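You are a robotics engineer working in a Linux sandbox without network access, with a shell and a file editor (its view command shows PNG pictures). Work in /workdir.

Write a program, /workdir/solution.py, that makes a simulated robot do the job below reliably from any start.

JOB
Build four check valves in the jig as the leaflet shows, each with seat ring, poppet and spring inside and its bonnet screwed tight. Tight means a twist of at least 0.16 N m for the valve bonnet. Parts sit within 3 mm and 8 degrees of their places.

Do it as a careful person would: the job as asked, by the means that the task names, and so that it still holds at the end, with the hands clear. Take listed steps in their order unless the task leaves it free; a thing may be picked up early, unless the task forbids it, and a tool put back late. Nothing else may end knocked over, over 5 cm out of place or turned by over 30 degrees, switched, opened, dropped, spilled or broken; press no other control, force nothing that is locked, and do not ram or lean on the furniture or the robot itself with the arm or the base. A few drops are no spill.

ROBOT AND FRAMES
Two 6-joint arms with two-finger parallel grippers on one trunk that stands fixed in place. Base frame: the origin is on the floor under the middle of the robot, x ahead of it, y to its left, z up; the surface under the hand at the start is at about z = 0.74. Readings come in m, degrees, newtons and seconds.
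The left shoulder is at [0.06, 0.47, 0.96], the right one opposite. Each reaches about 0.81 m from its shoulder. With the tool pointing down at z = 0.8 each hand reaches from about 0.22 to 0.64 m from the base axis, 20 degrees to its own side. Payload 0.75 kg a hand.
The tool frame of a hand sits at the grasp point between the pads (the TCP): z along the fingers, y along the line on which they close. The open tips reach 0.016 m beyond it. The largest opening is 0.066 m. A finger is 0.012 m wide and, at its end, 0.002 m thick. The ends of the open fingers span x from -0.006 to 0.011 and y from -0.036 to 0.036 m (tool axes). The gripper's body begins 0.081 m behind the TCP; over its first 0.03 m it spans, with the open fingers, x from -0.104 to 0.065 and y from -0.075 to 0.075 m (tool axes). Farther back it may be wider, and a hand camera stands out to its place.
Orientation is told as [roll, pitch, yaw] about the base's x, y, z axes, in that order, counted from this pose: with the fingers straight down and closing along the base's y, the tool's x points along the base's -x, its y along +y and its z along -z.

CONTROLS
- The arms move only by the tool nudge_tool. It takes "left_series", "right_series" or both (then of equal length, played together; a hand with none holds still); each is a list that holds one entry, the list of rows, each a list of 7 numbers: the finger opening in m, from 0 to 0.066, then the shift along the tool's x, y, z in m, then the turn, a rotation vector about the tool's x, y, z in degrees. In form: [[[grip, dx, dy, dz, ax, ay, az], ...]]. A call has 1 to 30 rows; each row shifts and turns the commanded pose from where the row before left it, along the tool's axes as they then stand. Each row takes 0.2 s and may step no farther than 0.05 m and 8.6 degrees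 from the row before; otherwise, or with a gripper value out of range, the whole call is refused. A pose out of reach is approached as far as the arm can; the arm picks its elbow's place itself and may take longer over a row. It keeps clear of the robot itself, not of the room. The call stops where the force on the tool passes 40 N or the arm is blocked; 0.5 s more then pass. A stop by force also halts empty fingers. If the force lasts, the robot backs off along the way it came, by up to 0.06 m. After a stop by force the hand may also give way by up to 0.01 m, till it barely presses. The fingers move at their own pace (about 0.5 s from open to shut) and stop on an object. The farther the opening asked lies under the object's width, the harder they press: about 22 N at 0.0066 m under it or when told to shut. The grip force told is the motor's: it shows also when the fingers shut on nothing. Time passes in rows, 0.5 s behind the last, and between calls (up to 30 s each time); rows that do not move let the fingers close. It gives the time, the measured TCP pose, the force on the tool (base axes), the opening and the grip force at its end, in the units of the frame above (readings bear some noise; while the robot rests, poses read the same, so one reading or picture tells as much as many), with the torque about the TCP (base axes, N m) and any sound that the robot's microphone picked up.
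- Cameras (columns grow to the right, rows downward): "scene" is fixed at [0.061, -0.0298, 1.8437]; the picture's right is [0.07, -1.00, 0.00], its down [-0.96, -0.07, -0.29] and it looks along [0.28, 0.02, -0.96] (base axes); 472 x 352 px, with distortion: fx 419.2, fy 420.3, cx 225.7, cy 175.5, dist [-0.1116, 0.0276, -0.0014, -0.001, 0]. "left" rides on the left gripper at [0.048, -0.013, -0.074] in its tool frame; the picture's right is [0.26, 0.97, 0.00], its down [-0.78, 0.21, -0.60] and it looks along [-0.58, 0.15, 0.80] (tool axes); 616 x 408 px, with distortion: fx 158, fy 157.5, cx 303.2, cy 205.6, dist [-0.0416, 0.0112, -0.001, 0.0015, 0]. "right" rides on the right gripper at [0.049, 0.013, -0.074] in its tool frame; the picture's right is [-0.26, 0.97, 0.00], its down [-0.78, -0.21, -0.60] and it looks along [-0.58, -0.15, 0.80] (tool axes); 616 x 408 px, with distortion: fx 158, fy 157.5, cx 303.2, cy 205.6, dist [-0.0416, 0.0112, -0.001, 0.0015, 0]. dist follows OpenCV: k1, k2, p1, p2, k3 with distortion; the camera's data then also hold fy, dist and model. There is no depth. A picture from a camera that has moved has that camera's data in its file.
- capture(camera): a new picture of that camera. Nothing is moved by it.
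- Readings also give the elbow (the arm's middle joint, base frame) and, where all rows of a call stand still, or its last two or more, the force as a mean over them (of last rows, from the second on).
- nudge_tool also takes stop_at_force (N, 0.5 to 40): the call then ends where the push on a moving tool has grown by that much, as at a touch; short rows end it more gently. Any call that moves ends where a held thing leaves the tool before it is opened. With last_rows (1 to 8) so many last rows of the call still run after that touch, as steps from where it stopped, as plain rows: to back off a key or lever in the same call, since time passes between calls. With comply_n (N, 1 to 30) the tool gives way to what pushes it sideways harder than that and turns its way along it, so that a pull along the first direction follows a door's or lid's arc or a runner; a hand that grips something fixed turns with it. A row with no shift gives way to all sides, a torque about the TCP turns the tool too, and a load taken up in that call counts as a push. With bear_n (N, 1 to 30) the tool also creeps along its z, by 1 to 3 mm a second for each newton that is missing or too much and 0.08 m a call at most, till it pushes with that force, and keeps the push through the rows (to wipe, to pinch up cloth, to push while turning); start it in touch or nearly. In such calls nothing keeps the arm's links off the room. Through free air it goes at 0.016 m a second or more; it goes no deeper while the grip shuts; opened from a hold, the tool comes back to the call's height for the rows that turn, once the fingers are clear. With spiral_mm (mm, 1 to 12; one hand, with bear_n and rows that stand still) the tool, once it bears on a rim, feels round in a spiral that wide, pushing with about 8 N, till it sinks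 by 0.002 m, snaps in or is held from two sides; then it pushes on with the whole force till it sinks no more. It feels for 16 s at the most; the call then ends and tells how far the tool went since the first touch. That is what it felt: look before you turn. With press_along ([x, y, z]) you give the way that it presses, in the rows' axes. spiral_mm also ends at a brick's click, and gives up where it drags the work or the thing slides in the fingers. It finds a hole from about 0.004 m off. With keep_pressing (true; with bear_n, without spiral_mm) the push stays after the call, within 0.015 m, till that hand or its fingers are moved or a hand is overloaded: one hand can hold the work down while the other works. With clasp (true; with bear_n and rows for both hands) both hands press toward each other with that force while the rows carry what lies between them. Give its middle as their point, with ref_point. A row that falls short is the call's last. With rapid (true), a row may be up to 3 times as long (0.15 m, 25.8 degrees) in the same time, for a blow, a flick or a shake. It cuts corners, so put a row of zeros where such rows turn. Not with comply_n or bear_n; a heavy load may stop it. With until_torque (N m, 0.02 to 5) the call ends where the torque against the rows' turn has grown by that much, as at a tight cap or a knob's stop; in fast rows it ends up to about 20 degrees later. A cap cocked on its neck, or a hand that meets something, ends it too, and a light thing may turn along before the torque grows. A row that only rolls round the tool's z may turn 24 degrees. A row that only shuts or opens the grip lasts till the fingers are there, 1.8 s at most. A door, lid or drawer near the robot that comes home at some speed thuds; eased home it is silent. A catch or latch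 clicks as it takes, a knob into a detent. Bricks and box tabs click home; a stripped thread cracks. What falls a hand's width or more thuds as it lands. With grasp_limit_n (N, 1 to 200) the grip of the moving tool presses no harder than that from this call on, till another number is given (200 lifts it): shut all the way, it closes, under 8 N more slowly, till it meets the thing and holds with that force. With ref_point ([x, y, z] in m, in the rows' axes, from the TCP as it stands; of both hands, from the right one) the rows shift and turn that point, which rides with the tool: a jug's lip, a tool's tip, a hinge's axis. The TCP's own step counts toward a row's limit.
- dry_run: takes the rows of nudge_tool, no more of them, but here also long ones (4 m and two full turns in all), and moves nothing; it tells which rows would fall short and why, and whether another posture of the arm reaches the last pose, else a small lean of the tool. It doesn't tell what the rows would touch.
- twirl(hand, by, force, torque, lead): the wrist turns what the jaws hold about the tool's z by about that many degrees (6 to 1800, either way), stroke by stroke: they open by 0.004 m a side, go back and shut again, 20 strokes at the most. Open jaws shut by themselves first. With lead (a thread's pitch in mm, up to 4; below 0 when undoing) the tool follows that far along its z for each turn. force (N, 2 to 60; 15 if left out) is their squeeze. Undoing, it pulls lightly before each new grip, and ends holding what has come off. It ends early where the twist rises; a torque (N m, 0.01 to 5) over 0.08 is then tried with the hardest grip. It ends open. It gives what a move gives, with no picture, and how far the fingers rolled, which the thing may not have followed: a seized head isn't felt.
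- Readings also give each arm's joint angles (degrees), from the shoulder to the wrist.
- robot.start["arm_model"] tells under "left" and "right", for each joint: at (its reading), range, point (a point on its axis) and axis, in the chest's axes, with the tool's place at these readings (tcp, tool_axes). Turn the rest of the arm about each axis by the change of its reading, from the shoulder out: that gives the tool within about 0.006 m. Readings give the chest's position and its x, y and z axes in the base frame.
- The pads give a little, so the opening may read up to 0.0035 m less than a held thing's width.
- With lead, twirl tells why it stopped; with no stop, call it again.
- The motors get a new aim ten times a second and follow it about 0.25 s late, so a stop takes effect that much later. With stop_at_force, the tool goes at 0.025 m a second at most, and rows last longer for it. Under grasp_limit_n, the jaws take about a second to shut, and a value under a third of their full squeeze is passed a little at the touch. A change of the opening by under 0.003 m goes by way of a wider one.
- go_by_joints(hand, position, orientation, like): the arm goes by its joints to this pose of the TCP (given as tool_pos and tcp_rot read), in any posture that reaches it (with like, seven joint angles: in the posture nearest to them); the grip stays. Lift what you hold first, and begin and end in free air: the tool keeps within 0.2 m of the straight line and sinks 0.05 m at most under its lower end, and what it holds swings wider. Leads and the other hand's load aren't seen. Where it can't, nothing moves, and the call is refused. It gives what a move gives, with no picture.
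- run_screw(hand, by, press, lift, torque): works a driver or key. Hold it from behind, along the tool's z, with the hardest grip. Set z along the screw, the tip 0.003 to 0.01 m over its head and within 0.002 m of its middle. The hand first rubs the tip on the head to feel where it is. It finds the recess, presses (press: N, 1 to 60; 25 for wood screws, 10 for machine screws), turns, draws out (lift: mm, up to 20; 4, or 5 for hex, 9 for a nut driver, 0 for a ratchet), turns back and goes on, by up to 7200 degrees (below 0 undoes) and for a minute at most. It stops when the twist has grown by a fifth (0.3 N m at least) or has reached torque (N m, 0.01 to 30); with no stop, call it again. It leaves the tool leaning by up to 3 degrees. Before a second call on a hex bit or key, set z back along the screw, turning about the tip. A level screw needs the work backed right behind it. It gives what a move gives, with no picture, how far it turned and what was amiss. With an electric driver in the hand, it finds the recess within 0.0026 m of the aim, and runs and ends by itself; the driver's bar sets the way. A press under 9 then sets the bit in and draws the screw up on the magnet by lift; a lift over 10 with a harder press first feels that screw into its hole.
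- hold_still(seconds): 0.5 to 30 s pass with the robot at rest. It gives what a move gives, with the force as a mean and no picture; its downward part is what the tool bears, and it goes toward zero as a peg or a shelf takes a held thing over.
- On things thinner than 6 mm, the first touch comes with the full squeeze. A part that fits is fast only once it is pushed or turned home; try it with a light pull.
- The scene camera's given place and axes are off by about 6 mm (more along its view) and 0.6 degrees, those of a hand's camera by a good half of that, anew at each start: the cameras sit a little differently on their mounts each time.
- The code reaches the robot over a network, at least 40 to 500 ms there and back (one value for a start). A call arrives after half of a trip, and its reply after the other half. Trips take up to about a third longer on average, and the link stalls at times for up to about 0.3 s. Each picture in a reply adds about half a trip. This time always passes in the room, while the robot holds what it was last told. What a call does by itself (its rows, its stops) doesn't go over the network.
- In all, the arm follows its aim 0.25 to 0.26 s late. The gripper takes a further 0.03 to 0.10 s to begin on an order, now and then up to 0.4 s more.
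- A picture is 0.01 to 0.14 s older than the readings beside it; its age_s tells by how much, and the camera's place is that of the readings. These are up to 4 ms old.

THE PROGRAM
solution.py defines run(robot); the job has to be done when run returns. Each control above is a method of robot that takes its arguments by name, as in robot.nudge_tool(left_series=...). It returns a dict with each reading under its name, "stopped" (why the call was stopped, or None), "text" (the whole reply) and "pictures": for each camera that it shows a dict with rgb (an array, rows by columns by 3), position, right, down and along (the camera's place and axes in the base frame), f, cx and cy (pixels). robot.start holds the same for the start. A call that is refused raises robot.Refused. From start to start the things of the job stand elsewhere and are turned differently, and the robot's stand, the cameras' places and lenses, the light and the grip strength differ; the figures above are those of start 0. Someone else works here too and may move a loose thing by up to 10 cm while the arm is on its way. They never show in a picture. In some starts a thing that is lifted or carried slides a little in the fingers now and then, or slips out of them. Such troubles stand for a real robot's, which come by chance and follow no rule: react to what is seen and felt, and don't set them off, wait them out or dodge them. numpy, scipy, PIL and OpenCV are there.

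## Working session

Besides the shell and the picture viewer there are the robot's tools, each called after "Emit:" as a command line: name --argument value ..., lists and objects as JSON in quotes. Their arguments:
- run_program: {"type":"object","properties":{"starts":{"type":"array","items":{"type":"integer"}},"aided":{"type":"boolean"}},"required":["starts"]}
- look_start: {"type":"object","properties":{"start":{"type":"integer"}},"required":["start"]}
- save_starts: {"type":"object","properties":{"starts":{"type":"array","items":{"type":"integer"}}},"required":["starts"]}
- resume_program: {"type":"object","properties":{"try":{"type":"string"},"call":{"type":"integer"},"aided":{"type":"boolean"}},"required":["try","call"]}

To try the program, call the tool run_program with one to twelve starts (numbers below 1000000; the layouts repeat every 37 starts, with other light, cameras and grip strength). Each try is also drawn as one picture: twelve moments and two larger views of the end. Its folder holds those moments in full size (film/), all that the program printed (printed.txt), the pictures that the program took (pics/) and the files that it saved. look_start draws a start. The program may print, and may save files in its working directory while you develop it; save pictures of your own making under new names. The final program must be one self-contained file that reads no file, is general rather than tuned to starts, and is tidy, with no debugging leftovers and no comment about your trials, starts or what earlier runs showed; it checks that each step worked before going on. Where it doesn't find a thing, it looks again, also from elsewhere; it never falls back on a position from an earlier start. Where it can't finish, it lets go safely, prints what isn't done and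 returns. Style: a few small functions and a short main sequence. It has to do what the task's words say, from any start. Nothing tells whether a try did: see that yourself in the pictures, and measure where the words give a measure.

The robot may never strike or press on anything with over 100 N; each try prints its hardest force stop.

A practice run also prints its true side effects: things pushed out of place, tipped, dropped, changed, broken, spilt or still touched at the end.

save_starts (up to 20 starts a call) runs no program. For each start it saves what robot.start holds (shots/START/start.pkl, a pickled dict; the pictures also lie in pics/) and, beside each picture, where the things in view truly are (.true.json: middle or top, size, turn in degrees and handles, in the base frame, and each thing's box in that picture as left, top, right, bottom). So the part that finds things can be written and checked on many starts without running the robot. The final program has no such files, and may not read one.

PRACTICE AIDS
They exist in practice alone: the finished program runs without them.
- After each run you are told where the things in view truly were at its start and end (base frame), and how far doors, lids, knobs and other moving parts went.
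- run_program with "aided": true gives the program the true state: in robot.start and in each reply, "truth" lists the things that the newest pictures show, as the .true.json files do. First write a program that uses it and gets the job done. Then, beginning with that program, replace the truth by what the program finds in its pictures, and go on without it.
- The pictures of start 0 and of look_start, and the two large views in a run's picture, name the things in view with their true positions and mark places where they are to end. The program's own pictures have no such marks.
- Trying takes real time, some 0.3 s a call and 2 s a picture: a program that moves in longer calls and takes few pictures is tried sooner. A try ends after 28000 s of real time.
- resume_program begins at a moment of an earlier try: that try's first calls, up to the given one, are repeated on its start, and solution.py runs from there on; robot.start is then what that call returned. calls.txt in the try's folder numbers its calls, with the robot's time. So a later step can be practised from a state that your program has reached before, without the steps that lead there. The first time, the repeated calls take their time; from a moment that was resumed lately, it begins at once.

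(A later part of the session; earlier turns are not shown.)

View /workdir/v/a.png

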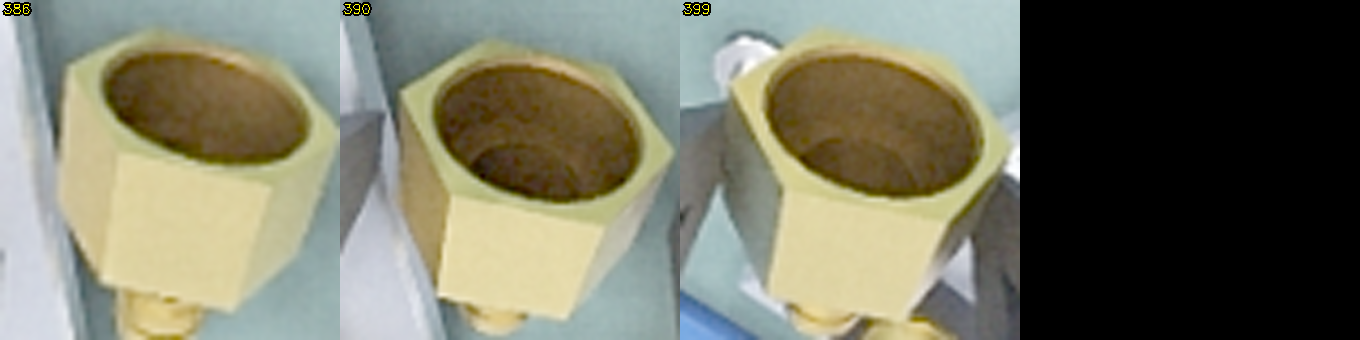

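```bash
cd /workdir && ls src && wc src/* && cat mk.sh && cat src/a_*.py src/b_*.py
```

```text
a_geometry.py
b_view.py
c_hand.py
d_calibrate.py
e_parts.py
f_bench.py
g_steps.py
  120   567  4217 src/a_geometry.py
  123   921  6729 src/b_view.py
  230  1403 11794 src/c_hand.py
  140   932  7242 src/d_calibrate.py
  231  1746 12548 src/e_parts.py
  182  1464 11009 src/f_bench.py
  683  4129 31827 src/g_steps.py
 1709 11162 85366 total
#!/bin/bash
# mk.sh [run step]: development build, optionally resuming at a step of an earlier run
cd /workdir; cat src/[a-y]_*.py > solution.py
if [ -n "$1" ]; then python - "$1" "$2" <<'P'
import sys,pickle,base64
L=pickle.load(open(sys.argv[1]+'/log.pkl','rb'))
c=[r['note'] for n,k,r in L if n=='note' and r['note'][:2]==('checkpoint',sys.argv[2])][-1]
open('solution.py','a').write('\nSTATE=%r\nSKIP=%r\nBASE=%d\n'%(base64.b64encode(c[3]).decode(),c[1],c[2])); print('resume at call',c[2])
P
fi
[ -n "$EXP" ] && cat $EXP >> solution.py
cat logwrap.py >> solution.py
import itertools

import cv2
import numpy as np
from scipy.spatial.transform import Rotation

MM = 1e-3
UP = np.array([0.0, 0.0, 1.0])
TABLE = 0.74
SHOULDER = {"left": np.array([0.06, 0.47, 0.96]), "right": np.array([0.06, -0.47, 0.96])}
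UPPER_ARM, ELBOW_BEND, FOREARM, WRIST = np.hypot(0.06, 0.3), np.arctan2(0.06, 0.3), 0.3, 0.1994
FINGERS_DOWN = np.diag([-1.0, 1.0, -1.0])


class Stuck(Exception):
    """A step that could not be done."""


class Mishap(Exception):
    """Something went otherwise than planned, so the step is begun again."""


class Stopped(Mishap):
    """The robot ended a move early."""


# ---------------------------------------------------------------- geometry

def frame(position=(0, 0, 0), turn=(0, 0, 0)):
    """A 4 x 4 pose from a position and a rotation vector."""
    pose = np.eye(4)
    pose[:3, :3], pose[:3, 3] = cv2.Rodrigues(np.array(turn, float))[0], position
    return pose


def vector(pose):
    return np.r_[pose[:3, 3], Rotation.from_matrix(pose[:3, :3]).as_rotvec()]


def at(pose, points):
    return np.asarray(points) @ pose[:3, :3].T + pose[:3, 3]


inv = np.linalg.inv
norm = np.linalg.norm


def unit(v):
    return v / np.maximum(norm(v, axis=-1, keepdims=True), 1e-12)


def apart_by(a, b):
    """The level distance between two points."""
    return norm(a[:2] - b[:2])


def between(a, b, metres, degrees, least=1):
    """Poses from a (left out) to b in even steps no longer than given."""
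    d = vector(inv(a) @ b)
    n = int(max(least, np.ceil(norm(d[:3]) / metres), np.ceil(np.degrees(norm(d[3:])) / degrees)))
    return [a @ frame(d[:3] * k / n, d[3:] * k / n) for k in range(1, n + 1)]


def box_points(x, y, z, step):
    """A grid of points in a box whose bounds are given in mm."""
    axes = [np.linspace(a, b, 1 + int(np.ceil(abs(b - a) / step))) for a, b in (x, y, z)]
    return np.stack(np.meshgrid(*axes), -1).reshape(-1, 3) * MM


def leaning(position, lean, heading):
    """A tool pose with level closing line whose fingers lean out towards heading (degrees)."""
    return frame(position, np.radians(heading) * UP) @ frame(turn=[0, np.radians(180 - lean), 0])


def yaw_of(pose):
    return np.degrees(np.arctan2(pose[1, 0], pose[0, 0]))


def heading_of(tool):
    return np.degrees(np.arctan2(-tool[0, 1], tool[1, 1]))


def lean_of(tool):
    return np.degrees(np.arctan2(-tool[2, 0], -tool[2, 2]))


def sixth(degrees):
    """The least turn that a six-sided thing cannot tell from this one."""
    return (degrees + 30) % 60 - 30


def forward(side, joints):
    pose = frame(SHOULDER[side])
    for angle, axis, link in zip(joints, (2, 1, 1, 2, 1, 2), ([0, 0, 0], [0, 0, 0], [0.06, 0, 0.3],
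                                                              [0, 0, FOREARM], [0, 0, 0], [0, 0, 0])):
        pose = pose @ frame(link, np.eye(3)[axis] * angle)
    return pose @ frame([0, 0, WRIST])


def inverse(side, pose):
    """The six joint angles, elbow up, that bring the tool to a pose."""
    wrist = pose[:3, 3] - WRIST * pose[:3, 2] - SHOULDER[side]
    out, span, waist = np.hypot(*wrist[:2]), norm(wrist), np.arctan2(wrist[1], wrist[0])
    upper = np.arctan2(out, wrist[2]) - np.arccos(
        np.clip((UPPER_ARM ** 2 + span ** 2 - FOREARM ** 2) / (2 * UPPER_ARM * span), -1, 1))
    fore = np.arctan2(out - UPPER_ARM * np.sin(upper), wrist[2] - UPPER_ARM * np.cos(upper))
    rest = frame(turn=[0, -fore, 0]) @ frame(turn=-waist * UP) @ pose
    return np.array([waist, upper - ELBOW_BEND, fore - upper + ELBOW_BEND, np.arctan2(rest[1, 2], rest[0, 2]),
                     np.arccos(rest[2, 2]), np.arctan2(rest[2, 1], -rest[2, 0])])


def least_squares(errors, x, spread, prior=0, scale=None, rounds=3):
    """Gauss-Newton with a normal prior; errors beyond scale count less. Gives x and its information."""
    for _ in range(rounds):
        e = errors(x)
        slope = np.array([(errors(x + d) - e) / 1e-6 for d in np.eye(len(x)) * 1e-6])
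        weighted = slope if scale is None else slope / (1 + (e / scale) ** 2)
        information = weighted @ slope.T + np.diag(np.power(spread, -2.0))
        x = x - np.linalg.solve(information, weighted @ e + (x - prior) / np.square(spread))
    return x, information


# ---------------------------------------------------------------- pictures and edge models

class View:
    """A hand camera's picture, the camera's pose, and the pixels that show nothing useful."""

    def __init__(self, picture, pose):
        self.rgb, self.pose = picture["rgb"].astype(np.float32), pose
        self.focal = np.array([picture["f"], picture["fy"]])
        self.centre = np.array([picture["cx"], picture["cy"]])
        self.lens = np.array(picture["dist"], float)
        self.hidden = np.zeros(self.rgb.shape[:2], np.uint8)

    def pixel(self, points, pose=None):
        """Where points show that are given in the world, or in a frame with this pose in the camera's."""
        p = at(inv(self.pose) if pose is None else pose, points)
        x, y = np.moveaxis(np.clip(p[..., :2] / np.maximum(p[..., 2:], MM), -3, 3), -1, 0)
        (k1, k2, p1, p2), r = self.lens[:4], x * x + y * y
        bend = 1 + k1 * r + k2 * r * r
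        return self.centre + self.focal * np.stack([x * bend + 2 * p1 * x * y + p2 * (r + 2 * x * x),
                                                    y * bend + 2 * p2 * x * y + p1 * (r + 2 * y * y)], -1)

    def shows(self, pixels):
        i = np.round(pixels).astype(int)
        inside = np.clip(i, 3, np.array(self.hidden.shape[::-1]) - 4)
        return (i == inside).all(-1) & (self.hidden[inside[..., 1], inside[..., 0]] == 0)

    def hide(self, points, pose=None, margin=2):
        hull = cv2.convexHull(np.round(self.pixel(points, pose)).astype(np.int32))
        cv2.fillConvexPoly(self.hidden, hull, 1)
        cv2.polylines(self.hidden, [hull], True, 1, 2 * margin + 1)

    def normals(self, edges, pose):
        """The pixels of edge points and the outward direction across the edge at each."""
        pixels = self.pixel(edges[:, :3], pose)
        along = unit(self.pixel(edges[:, :3] + 1e-4 * edges[:, 3:6], pose) - pixels)
        outward = self.pixel(edges[:, :3] + 1e-4 * edges[:, 6:9], pose) - pixels
        across = np.c_[along[:, 1], -along[:, 0]]
        return pixels, across * np.where((outward * across).sum(1) < 0, -1, 1)[:, None]


def sample(image, pixels):
    pixels = pixels.astype(np.float32)
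    return cv2.remap(image, pixels[..., 0], pixels[..., 1], cv2.INTER_CUBIC, borderMode=cv2.BORDER_REPLICATE)


def steps_across(image, pixels, across, reach):
    """Offsets up to reach pixels along each direction, and the image's rise (or change of colour) there.

    Steps are placed in linear light, where blur does not shift them, and sized in grey levels."""
    offsets = np.arange(-reach - 1, reach + 1.1, 0.5)
    light = sample(image ** 2.2, pixels[:, None] + across[:, None] * offsets[:, None])
    level = np.maximum(light.mean(1, keepdims=True), 20 ** 2.2)
    rise = (light[:, 2:] - light[:, :-2]) / (2.2 * level ** (1.2 / 2.2))
    return offsets[1:-1], rise if image.ndim == 2 else norm(rise, axis=2)


def nearest_step(offsets, strength):
    """For each line the offset and strength of the strongest step, near ones preferred."""
    before, here, after = strength[:, :-2], strength[:, 1:-1], strength[:, 2:]
    peaks = here * (here >= before) * (here >= after)
    k = np.arange(len(here)), np.argmax(peaks * np.exp(-(offsets[1:-1] / offsets[-2]) ** 2), 1)
    fine = (before[k] - after[k]) / np.minimum(before[k] - 2 * here[k] + after[k], -1e-6)
    return offsets[1:-1][k[1]] + np.clip(fine / 4, -0.25, 0.25), peaks[k]


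def line(a, b, outward, count):
    """Edge points (place, direction, outward side) on a straight edge given in mm."""
    a, b = np.array(a) * MM, np.array(b) * MM
    return np.c_[np.linspace(a, b, count), np.tile(np.r_[unit(b - a), outward], (count, 1))]


class Shape:
    """A solid of round (48-sided) and six-sided pieces; each is a loop of (radius, height) in mm."""

    def __init__(self, *pieces):
        self.edges = np.vstack([self.edges_of(sides, np.array(loop) * MM) for sides, loop in pieces])
        self.points = self.edges[:, :3]
        self.sections = []
        for sides, loop in pieces:
            section = np.zeros((260, 160), np.uint8)
            cv2.fillPoly(section, [np.round(np.array(loop) * 64).astype(np.int32)], 1, shift=4)
            self.sections.append((sides, cv2.erode(section, np.ones((3, 3))) > 0))

    @staticmethod
    def edges_of(sides, loop):
        """Rows of place, direction, the two faces' normals and kind (0 smooth, 1 ridge, 2 groove)."""
        angle = np.arange(sides) * 2 * np.pi / sides
        out, round_ = np.c_[np.cos(angle), np.sin(angle), 0 * angle], np.c_[-np.sin(angle), np.cos(angle), 0 * angle]
        half, run = np.tan(np.pi / sides), np.roll(loop, -1, 0) - loop
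        faces = [dz * out - dr * UP for dr, dz in unit(run)]
        rows = []
        for j, (r, z) in enumerate(loop):
            ridge = run[j - 1, 0] * run[j, 1] > run[j - 1, 1] * run[j, 0]
            for f in (np.linspace(-0.8, 0.8, 8) if sides == 6 else [0]) if r else []:
                rows.append(np.c_[r * (out + f * half * round_) + z * UP, round_, faces[j - 1], faces[j],
                                  np.full(sides, 1 if ridge else 2)])
            count = int(run[j, 1] / (1.3 * MM))
            for f in (np.arange(count) + 0.5) / max(count, 1):
                corner, (r1, z1) = out + half * round_, loop[j] + f * run[j]
                rows.append(np.c_[r1 * corner + z1 * UP, unit(run[j, 0] * corner + run[j, 1] * UP), faces[j],
                                  np.roll(faces[j], -1, 0), np.full(sides, sides == 6)])
        return np.vstack(rows)

    def blocks(self, points, direction):
        """Which rays from these points along these directions run into the solid."""
        p = points[:, None] + unit(direction)[:, None] * (np.arange(1, 60, 1.3) * MM)[:, None]
        x, y, row = np.abs(p[..., 0]), np.abs(p[..., 1]), np.clip(p[..., 2] * 4000 + 0.5, -1, 259).astype(int)
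        hit = np.zeros(len(points), bool)
        for sides, section in self.sections:
            radius = np.maximum(x, 0.5 * x + 0.866 * y) if sides == 6 else np.hypot(x, y)
            hit |= (section[row, np.minimum(radius * 4000 + 0.5, 159).astype(int)] & (p[..., 2] > 0)).any(1)
        return hit

    def seen_from(self, eye):
        """The edges in sight (place, direction, outward side), and which of them lie on the outline."""
        e = self.edges
        first, second = (((eye - e[:, :3]) * e[:, k:k + 3]).sum(1) > 0 for k in (6, 9))
        keep = np.where(first ^ second, e[:, 12] < 2, first & (e[:, 12] > 0))
        keep[keep] = ~self.blocks(e[keep, :3], eye - e[keep, :3])
        e, rim = e[keep], (first ^ second)[keep]
        return np.c_[e[:, :6], e[:, 6:9] + e[:, 9:12]], rim & ~self.blocks(e[:, :3], e[:, :3] - eye)
```

```bash
cd /workdir && cat src/c_*.py src/d_*.py
```

```text
# ---------------------------------------------------------------- the arms

OPEN = 0.066
FINGER_EDGES = np.vstack([line((-2, 0.4, 13), (-23.4, 6.3, -46), (-1, 0, 0), 30),
                          line((0, 0.1, 16), (7, 0.1, 16), (0, 0, 1), 6),
                          line((9.2, 3.9, 13), (18, 22.2, -30), (1, 1, 0), 26),
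                          line((8.6, 4.9, -32), (10.3, 5.8, -41), (-1, 0, 0), 5),
                          line((11, 7.2, -54.8), (17, 7.2, -54.8), (0, 0, 1), 6)])
FINGER_BLOCKS = np.array([[(-1, 0, 16), (8.5, 0, 16), (-1, 2.6, 16), (8.6, 2.6, 16),
                           (-25, 6.5, -50), (-25, 30, -50), (20, 6, -42), (20.5, 27.5, -42)],
                          [(20, 6, -41), (20, 31, -41), (28, 7, -48), (28, 34, -48),
                           (-26, 7, -53), (-20, 8, -80), (30, 7, -75), (30, 45, -75)]]) * MM
TIP = np.array([5.5, 0, 16]) * MM
HULL = np.array([(x, y * s, z) for s in (-1, 1)
                 for x, y, z in ((25, 75, -85), (-25, 75, -85), (60, 23, -90), (-108, 21, -90), (0, 0, -200))]) * MM
JOINT_FRICTION = np.radians([0.16, 1.2, 0.33, 0.1, 0.11, 0.1])
JOINT_SAG = np.radians([0, -1.5, -0.4, 0, 0, 0])
JOINT_SLACK = np.radians([0.05, 0.1, 0.2, 0.25, 0.25, 0.3])


def both_fingers(points, opening):
    """Rows that start with a point on one finger, for both fingers at this opening."""
    moved = points + np.eye(points.shape[-1])[1] * opening / 2
    return np.concatenate([moved, moved * np.resize([1, -1, 1], points.shape[-1])])


class Hand:
    """One arm. Its poses are true ones: the readings corrected by what its camera has seen."""

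    def __init__(self, robot, side):
        self.robot, self.side, self.sign = robot, side, 1 if side == "left" else -1
        self.reading, self.grip = robot.start, OPEN
        self.aim = self.read_pose()
        self.told_mount = inv(self.aim) @ self.camera_pose(robot.start["pictures"][side])
        self.mount = frame([0.049, -0.013 * self.sign, -0.074])
        self.mount[:3, :3] = self.told_mount[:3, :3]
        self.bend, self.offset = np.zeros(9), np.eye(4)
        self.load, self.origin, self.adrift, self.misjudged = None, None, False, []
        self.trim, self.posture = np.zeros(6), self.read("joint angles").tolist()

    @staticmethod
    def camera_pose(picture):
        pose = frame(picture["position"])
        pose[:3, :3] = Rotation.from_matrix(np.c_[picture["right"], picture["down"], picture["along"]]).as_matrix()
        return pose

    def read(self, name):
        return np.array(self.reading[f"{self.side}_{name}"])

    def read_pose(self):
        pose = frame(self.read("tool_pos"))
        pose[:3, :3] = Rotation.from_euler("xyz", self.read("tcp_rot"), degrees=True).as_matrix() @ FINGERS_DOWN
        return pose

    def model(self, joints, bend):
        """The tool's pose at these joint readings, given the joints' offsets and the shoulder's."""
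        return self.offset @ frame(bend[6:]) @ forward(self.side, joints + bend[:6])

    def joints_for(self, pose):
        return inverse(self.side, frame(-self.bend[6:]) @ inv(self.offset) @ pose) - self.bend[:6]

    def aim_for(self, joints, sliding=0):
        """The pose to command for these joint angles: it leads them by their sag and, as they slide, by their friction."""
        lead = JOINT_SAG + sliding * JOINT_FRICTION
        lead[1] *= norm((at(forward(self.side, joints), -0.1 * UP) - SHOULDER[self.side])[:2]) / 0.5
        return forward(self.side, joints + lead + self.trim)

    def reaches(self, pose, spare=1.0):
        """Whether the arm gets there, well bent and clear of the trunk; plans keep some room to spare."""
        if norm(pose[:3, 3] - WRIST * pose[:3, 2] - SHOULDER[self.side] - self.bend[6:]) > 0.596 - 0.008 * spare:
            return False
        joints = self.joints_for(pose)
        if pose[0, 3] < 0.4:
            x, _, z = at(forward(self.side, joints), HULL).T
            if np.min(x + 0.3 * np.maximum(z - 0.85, 0)) < 0.165 + 0.012 * spare:
                return False
        joints = np.degrees(joints)
        return (joints[1] < 68.5 - 2 * spare and abs(joints[3]) < 120 - 25 * spare
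                and 8 + 7 * spare < joints[4] < 112 - 12 * spare and abs(joints[5]) < 165 - 10 * spare)

    @property
    def joints(self):
        return inverse(self.side, self.read_pose())

    @property
    def pose(self):
        return self.model(self.joints, self.bend)

    @property
    def width(self):
        return float(self.read("gripper_width"))

    def look(self):
        picture = self.robot.capture(camera=self.side)["pictures"][self.side]
        joints = inverse(self.side, self.camera_pose(picture) @ inv(self.told_mount))
        view = View(picture, self.model(joints, self.bend) @ self.mount)
        view.joints, view.opening = joints, self.width
        self.hide_fingers(view)
        return view

    def hide_fingers(self, view):
        view.hidden[:] = 0
        view.hidden[340:] = 1
        for block in both_fingers(FINGER_BLOCKS, view.opening):
            view.hide(block, inv(self.mount))

    def send(self, aims, rests=0, **options):
        """Step the commanded pose through these aims, then rest for some rows."""
        rows = []
        for aim in aims:
            for pose in between(self.aim, aim, 0.048, 8.4):
                step = vector(inv(self.aim) @ pose)
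                shift, turn = step[:3].round(4), np.degrees(step[3:]).round(2)
                rows.append([self.grip, *shift.tolist(), *turn.tolist()])
                self.aim = self.aim @ frame(shift, np.radians(turn))
        rows += [[self.grip, 0, 0, 0, 0, 0, 0]] * rests
        for k in range(0, len(rows), 30):
            self.reading = self.robot.nudge_tool(**{f"{self.side}_series": [rows[k:k + 30]]}, **options)
            if self.reading["stopped"] or "out of reach" in self.reading["text"]:
                self.aim, self.adrift = self.read_pose(), True
                raise Stopped(self.reading["stopped"] or f"the {self.side} arm fell short")

    def jump(self, pose):
        """Go by the joints through free air, which also tells the commanded pose exactly."""
        self.trim, self.adrift = np.zeros(6), False
        self.aim = self.aim_for(self.joints_for(pose))
        angles = Rotation.from_matrix(self.aim[:3, :3] @ FINGERS_DOWN).as_euler("xyz", degrees=True)
        try:
            self.reading = self.robot.go_by_joints(hand=self.side, position=self.aim[:3, 3].tolist(),
                                                   orientation=angles.tolist(), like=self.posture)
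        except self.robot.Refused:
            self.aim = self.aim_for(self.joints)

    def rise(self, height):
        """Go straight up. After a stop only plain steps are safe, until a jump has told the commanded pose anew."""
        if self.adrift:
            off_trunk = 0 if self.reaches(frame(0.07 * UP) @ self.pose, 0.3) or self.aim[0, 3] > 0.4 else 0.02
            self.send(between(self.aim, frame([off_trunk, 0, max(height, 0.06)]) @ self.aim, 0.012, 6))
            self.jump(self.pose)
        else:
            self.steer([self.joints_for(pose) for pose in between(self.pose, frame(height * UP) @ self.pose, 0.008, 6)])

    def steer(self, way, learn=0.5, rests=0, boldness=1, sinking=False, **options):
        """Go through these joint angles, and learn from what is missed at the end."""
        joints, sliding, aims = self.joints, 0, []
        for wanted in way:
            joints, sliding = wanted, np.clip(sliding + (wanted - joints) / JOINT_SLACK, -1, 1)
            sliding[1] = 1 if sinking else sliding[1]
            aims.append(self.aim_for(joints, boldness * sliding))
        self.send(between(self.aim, aims[0], 0.048, 8.4, 4) + aims[1:], rests, **options)
        if np.abs(joints - self.joints).max() > np.radians(12):
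            self.aim, self.adrift = self.read_pose(), True
            raise Mishap(f"the {self.side} arm did not get where it was sent")
        self.trim = np.clip(self.trim + learn * np.clip(joints - self.joints, -0.02, 0.02), -0.03, 0.03)

    def move(self, *goals, pace=0.02, **options):
        """Go straight from goal to goal."""
        if not all(self.reaches(goal, -1) for goal in goals):
            raise Mishap(f"the way is out of the {self.side} arm's reach")
        poses = [pose for a, b in zip((self.pose, *goals), goals) for pose in between(a, b, pace, 6)]
        self.steer([self.joints_for(pose) for pose in poses], **options)
        if self.load and abs(self.width - self.load.width) > 2.5 * MM:
            raise Mishap(f"the {self.load.kind.name} has slid in the fingers")

    def settle(self, goal, level=0.7 * MM, height=1.5 * MM, tries=8):
        """Move until the fingertips are that near to where the goal puts them."""
        for attempt in range(tries):
            self.move(goal, learn=0.3, boldness=1 - 0.03 * attempt)
            miss = at(self.pose, TIP) - at(goal, TIP)
            if norm(miss[:2]) < level and abs(miss[2]) < height:
                return True
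        return False

    def step(self, drop, shift=None):
        """Go down by the shoulder, and shift the fingertips by the wrist; the stiff elbow and waist keep still.

        The wrist heeds a small turn only along with a larger one, so the tool then rolls to and fro."""
        wrist = at(self.aim, -WRIST * UP)
        arm = wrist - SHOULDER[self.side]
        aim = frame(drop * np.r_[arm[:2] * arm[2] / (arm[:2] @ arm[:2]), -1]) @ self.aim
        if shift is None:
            return self.send([aim])
        lever = at(self.aim, TIP) - wrist
        turn = np.cross(lever, np.r_[shift, -shift @ lever[:2] / lever[2]]) / (lever @ lever)
        aim = frame(wrist, turn) @ frame(-wrist) @ aim
        self.send([aim @ frame(turn=np.radians(3) * UP), aim])

    def centre(self, point, target, within):
        """Come down until a point of the tool is as low as a target, and shift it until it is that near."""
        for _ in range(8):
            miss = target - at(self.pose, point)
            if norm(miss[:2]) < within and miss[2] > -MM:
                return
            self.step(np.clip(-miss[2], 0, 3 * MM), 0.8 * miss[:2])

    def sink(self, point, height):
        """Lower a point of the tool to a height, or until it rests on something."""
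        owed, give = 0, 12 * MM * apart_by(at(self.pose, -WRIST * UP), SHOULDER[self.side])
        for _ in range(16):
            before = at(self.pose, point)[2]
            if before < height + 0.7 * MM or owed > give:
                return
            drop = np.clip(before - height - owed, MM, 0.7 * give)
            self.step(drop)
            owed = max(0, owed + drop - before + at(self.pose, point)[2])

    def lower(self, goal, wiggle=False):
        """Go down to a pose by small steps, or until the load rests on something that wiggling does not get it past."""
        def height():
            return at(self.pose, TIP)[2] - at(goal, TIP)[2]
        stalls = 0
        for _ in range(20):
            before = height()
            if before < 0.7 * MM or stalls == 3:
                return
            self.move(frame(max(before - (3 + stalls) * MM, -MM) * UP) @ goal, learn=0, sinking=True)
            if wiggle and stalls and height() > max(before - 0.6 * MM, 2.5 * MM):
                self.wiggle((3 + stalls) * MM)
            stalls = stalls + 1 if height() > before - 0.6 * MM else 0

    def wiggle(self, radius):
        """Go once round a small level circle, keeping up the downward push."""
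        angles = np.linspace(0, 2.5 * np.pi, 11)
        self.send([frame(radius * np.array([np.cos(a), np.sin(a), 0])) @ self.aim for a in angles] + [self.aim])

    def set_grip(self, opening, **options):
        self.grip = float(opening)
        self.send([], 3, **options)


# ---------------------------------------------------------------- the jig, and calibration by it

PLATE = TABLE + 12 * MM
NEST = Shape((6, [(25.05, 0), (25.05, 10.4), (16.55, 10.4), (16.55, 0)]))
NESTS = np.outer([-1.5, -0.5, 0.5, 1.5], [64 * MM, 0, 0])
PLATE_EDGES = np.vstack([line((-128, 49.1 * s, 0), (128, 49.1 * s, 0), (0, -s, 0), 45) for s in (-1, 1)]
                        + [line((133.8 * s, -45, 0), (133.8 * s, 45, 0), (-s, 0, 0), 16) for s in (-1, 1)])


def follow(view, image, edges_at, pose_of, spread, reaches, least):
    """Fit x so that edges, placed in the camera's frame by pose_of(x), lie on rises of the image.

    Gives x, its information and the share of the edge points that found their rise."""
    x = np.zeros(len(spread))
    for reach in reaches:
        edges = edges_at(pose_of(x))
        if len(edges) < 20:
            return x, np.diag(np.power(spread, -2.0)), 0
        pixels, across = view.normals(edges, pose_of(x))
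        offset, rise = nearest_step(*steps_across(image, pixels, across, reach))
        weight, found = np.clip(rise / least - 0.5, 0, 1) * 3 / reach, pixels + across * offset[:, None]

        def errors(y):
            return weight * ((view.pixel(edges[:, :3], pose_of(y)) - found) * across).sum(1)
        x, information = least_squares(errors, x, spread, scale=0.6)
    return x, information, np.mean((weight > 0) & (np.abs(errors(x)) < 0.6 * weight))


def calibrate_mount(hand, views):
    """Find where the camera sits on the gripper from the outline of the open, dark fingers."""
    edges, mount = both_fingers(FINGER_EDGES, views[0].opening), hand.mount
    brightest = np.max([view.rgb.max(2) for view in views], 0)
    x, _, share = follow(views[0], np.sqrt(brightest), lambda pose: edges,
                         lambda x: inv(frame(x[:3]) @ mount @ frame(turn=x[3:])),
                         [4 * MM] * 3 + [0.006] * 3, (14, 10, 6, 4, 2, 2), 0.7)
    hand.mount = frame(x[:3]) @ mount @ frame(turn=x[3:])
    return share


def jig_edges(view, pose):
    """The edges between the dark nests, the bright plate and the table that this view shows."""
    eye, edges = inv(pose)[:3, 3], [PLATE_EDGES]
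    for nest in NESTS:
        seen, outline = NEST.seen_from(eye - nest)
        edges.append(seen[outline] + np.r_[nest, np.zeros(6)])
    edges = np.vstack(edges)
    return edges[view.shows(view.pixel(edges[:, :3], pose)) & (at(pose, edges[:, :3])[:, 2] > 0.02)]


def track_jig(view, pose, reaches=(4, 2, 1.5), spread=(3 * MM, 0.01)):
    """The jig's pose in the camera's frame, refined from a guess, with information and share found."""
    x, information, share = follow(view, view.rgb[..., 0], lambda p: jig_edges(view, p),
                                   lambda x: frame(x[:3], x[3:]) @ pose, np.repeat(spread, 3), reaches, 12)
    return frame(x[:3], x[3:]) @ pose, information, share


def find_jig(view):
    """Look for four dark rings in a row; give the jig's pose in the camera's frame, or None."""
    grid = np.stack(np.meshgrid(np.arange(0.33, 0.7, 2 * MM), np.arange(-0.36, 0.32, 2 * MM), PLATE + 5 * MM), -1)[:, :, 0]
    radius = np.hypot(*np.mgrid[-17:18, -17:18]) * 2
    likeness = cv2.matchTemplate(sample(view.rgb[..., 0], view.pixel(grid)),
                                 np.float32(np.abs(radius - 22) > 6.5), cv2.TM_CCOEFF_NORMED)
    peaks = (likeness == cv2.dilate(likeness, np.ones((15, 15)))) & (likeness > 0.3)
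    rings, score, best = grid[17:-17, 17:-17][peaks], likeness[peaks], (0, None)
    for a in rings:
        for b in rings[(np.abs(rings - a - [0, 0.192, 0]) < 0.04).all(1)]:
            gaps = norm(np.linspace(a, b, 4)[:, None] - rings, axis=2)
            if gaps.min(1).max() < 7 * MM:
                best = max(best, (score[gaps.argmin(1)].sum(), rings[gaps.argmin(1)]), key=lambda c: c[0])
    if best[1] is None:
        return None
    guess = inv(view.pose) @ frame(np.r_[best[1].mean(0)[:2], PLATE], [0, 0, np.pi / 2])
    x, _ = least_squares(lambda x: (view.pixel(NESTS + 5 * MM * UP, frame(x[:3], x[3:]) @ guess)
                                    - view.pixel(best[1])).ravel(), np.zeros(6), [0.02] * 3 + [0.07] * 3)
    pose, _, share = track_jig(view, frame(x[:3], x[3:]) @ guess, (8, 8, 5, 3, 2, 1.5), (0.02, 0.1))
    return pose if share > 0.6 else None


def bearing(hand, point):
    """The direction from a hand's shoulder to a point, in degrees."""
    dx, dy = (point - SHOULDER[hand.side])[:2]
    return np.degrees(np.arctan2(dy, dx))


def tips_at(point, lean, heading):
    return leaning(point, lean, heading) @ frame(-TIP)


def fit_arms(sightings, jig):
    """Fit each arm's bends, and the jig's place, to where the cameras saw the jig."""
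    hands = list(dict.fromkeys(hand for hand, *_ in sightings))

    def jig_pose(x):
        return frame([x[0], x[1], PLATE], x[2] * UP)

    def errors(x):
        bends = dict(zip(hands, x[3:].reshape(-1, 9)))
        return np.concatenate([weight @ vector(inv(hand.model(joints, bends[hand]) @ hand.mount) @ jig_pose(x) @ inv(seen))
                               for hand, joints, seen, weight in sightings])
    x, _ = least_squares(errors, np.r_[jig[:2, 3], vector(jig)[5], np.concatenate([h.bend for h in hands])],
                         np.r_[1e3, 1e3, 1e3, np.tile([0.02, 0.02, 0.03, 0.05, 0.05, 0.05, 2 * MM, 2 * MM, 3 * MM], len(hands))],
                         scale=3)
    for hand, bend in zip(hands, x[3:].reshape(-1, 9)):
        hand.bend = bend
    return jig_pose(x)


def sighting(hand, view, guess, reaches=(8, 5, 3, 2, 1.5)):
    seen, information, share = track_jig(view, guess, reaches, (8 * MM, 0.03))
    spread = inv(information) + np.diag(np.repeat([0.7 * MM, 0.004], 3)) ** 2
    return [(hand, view.joints, seen, np.linalg.cholesky(inv(spread)).T)] if share > 0.55 else []


def calibrate(hand, sightings):
    """Find the jig with this hand's camera and view it from several postures. Gives the jig's pose."""
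    s, views = hand.sign, []
    for x, y, lean in ((0.42, 0.07, 35), (0.47, 0.12, 40), (0.38, 0.02, 30), (0.4, 0.16, 45)):
        hand.move(tips_at([x, y * s, 0.93], lean, -25 * s), rests=1)
        views.append(hand.look())
        seen = find_jig(views[-1])
        if seen is not None:
            break
    else:
        raise Mishap("the jig is not to be seen")
    sightings += sighting(hand, views[-1], seen)
    jig = fit_arms(sightings, views[-1].pose @ seen)
    for back, side, height, lean, heading in ((0.05, 0.06, 0.15, 30, -45), (0.02, 0.1, 0.14, 32, -75), (0.04, 0.05, 0.12, 35, -15),
                                              (0.15, 0.2, 0.15, 45, -25), (0.06, 0.16, 0.13, 25, -40), (0.03, 0.07, 0.11, 30, -45)):
        pose = tips_at(jig[:3, 3] + [-back, side * s, height], lean, heading * s)
        while not hand.reaches(pose, 0.3):
            pose = frame([-0.01, 0.01 * s, 0]) @ pose
        hand.move(pose, rests=1)
        views.append(hand.look())
        sightings += sighting(hand, views[-1], inv(views[-1].pose) @ jig)
        jig = fit_arms(sightings, jig)
    if calibrate_mount(hand, views) < 0.5 or sum(h is hand for h, *_ in sightings) < 4:
        raise Mishap(f"the {hand.side} camera could not be calibrated")
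    return fit_arms(sightings, jig)
```

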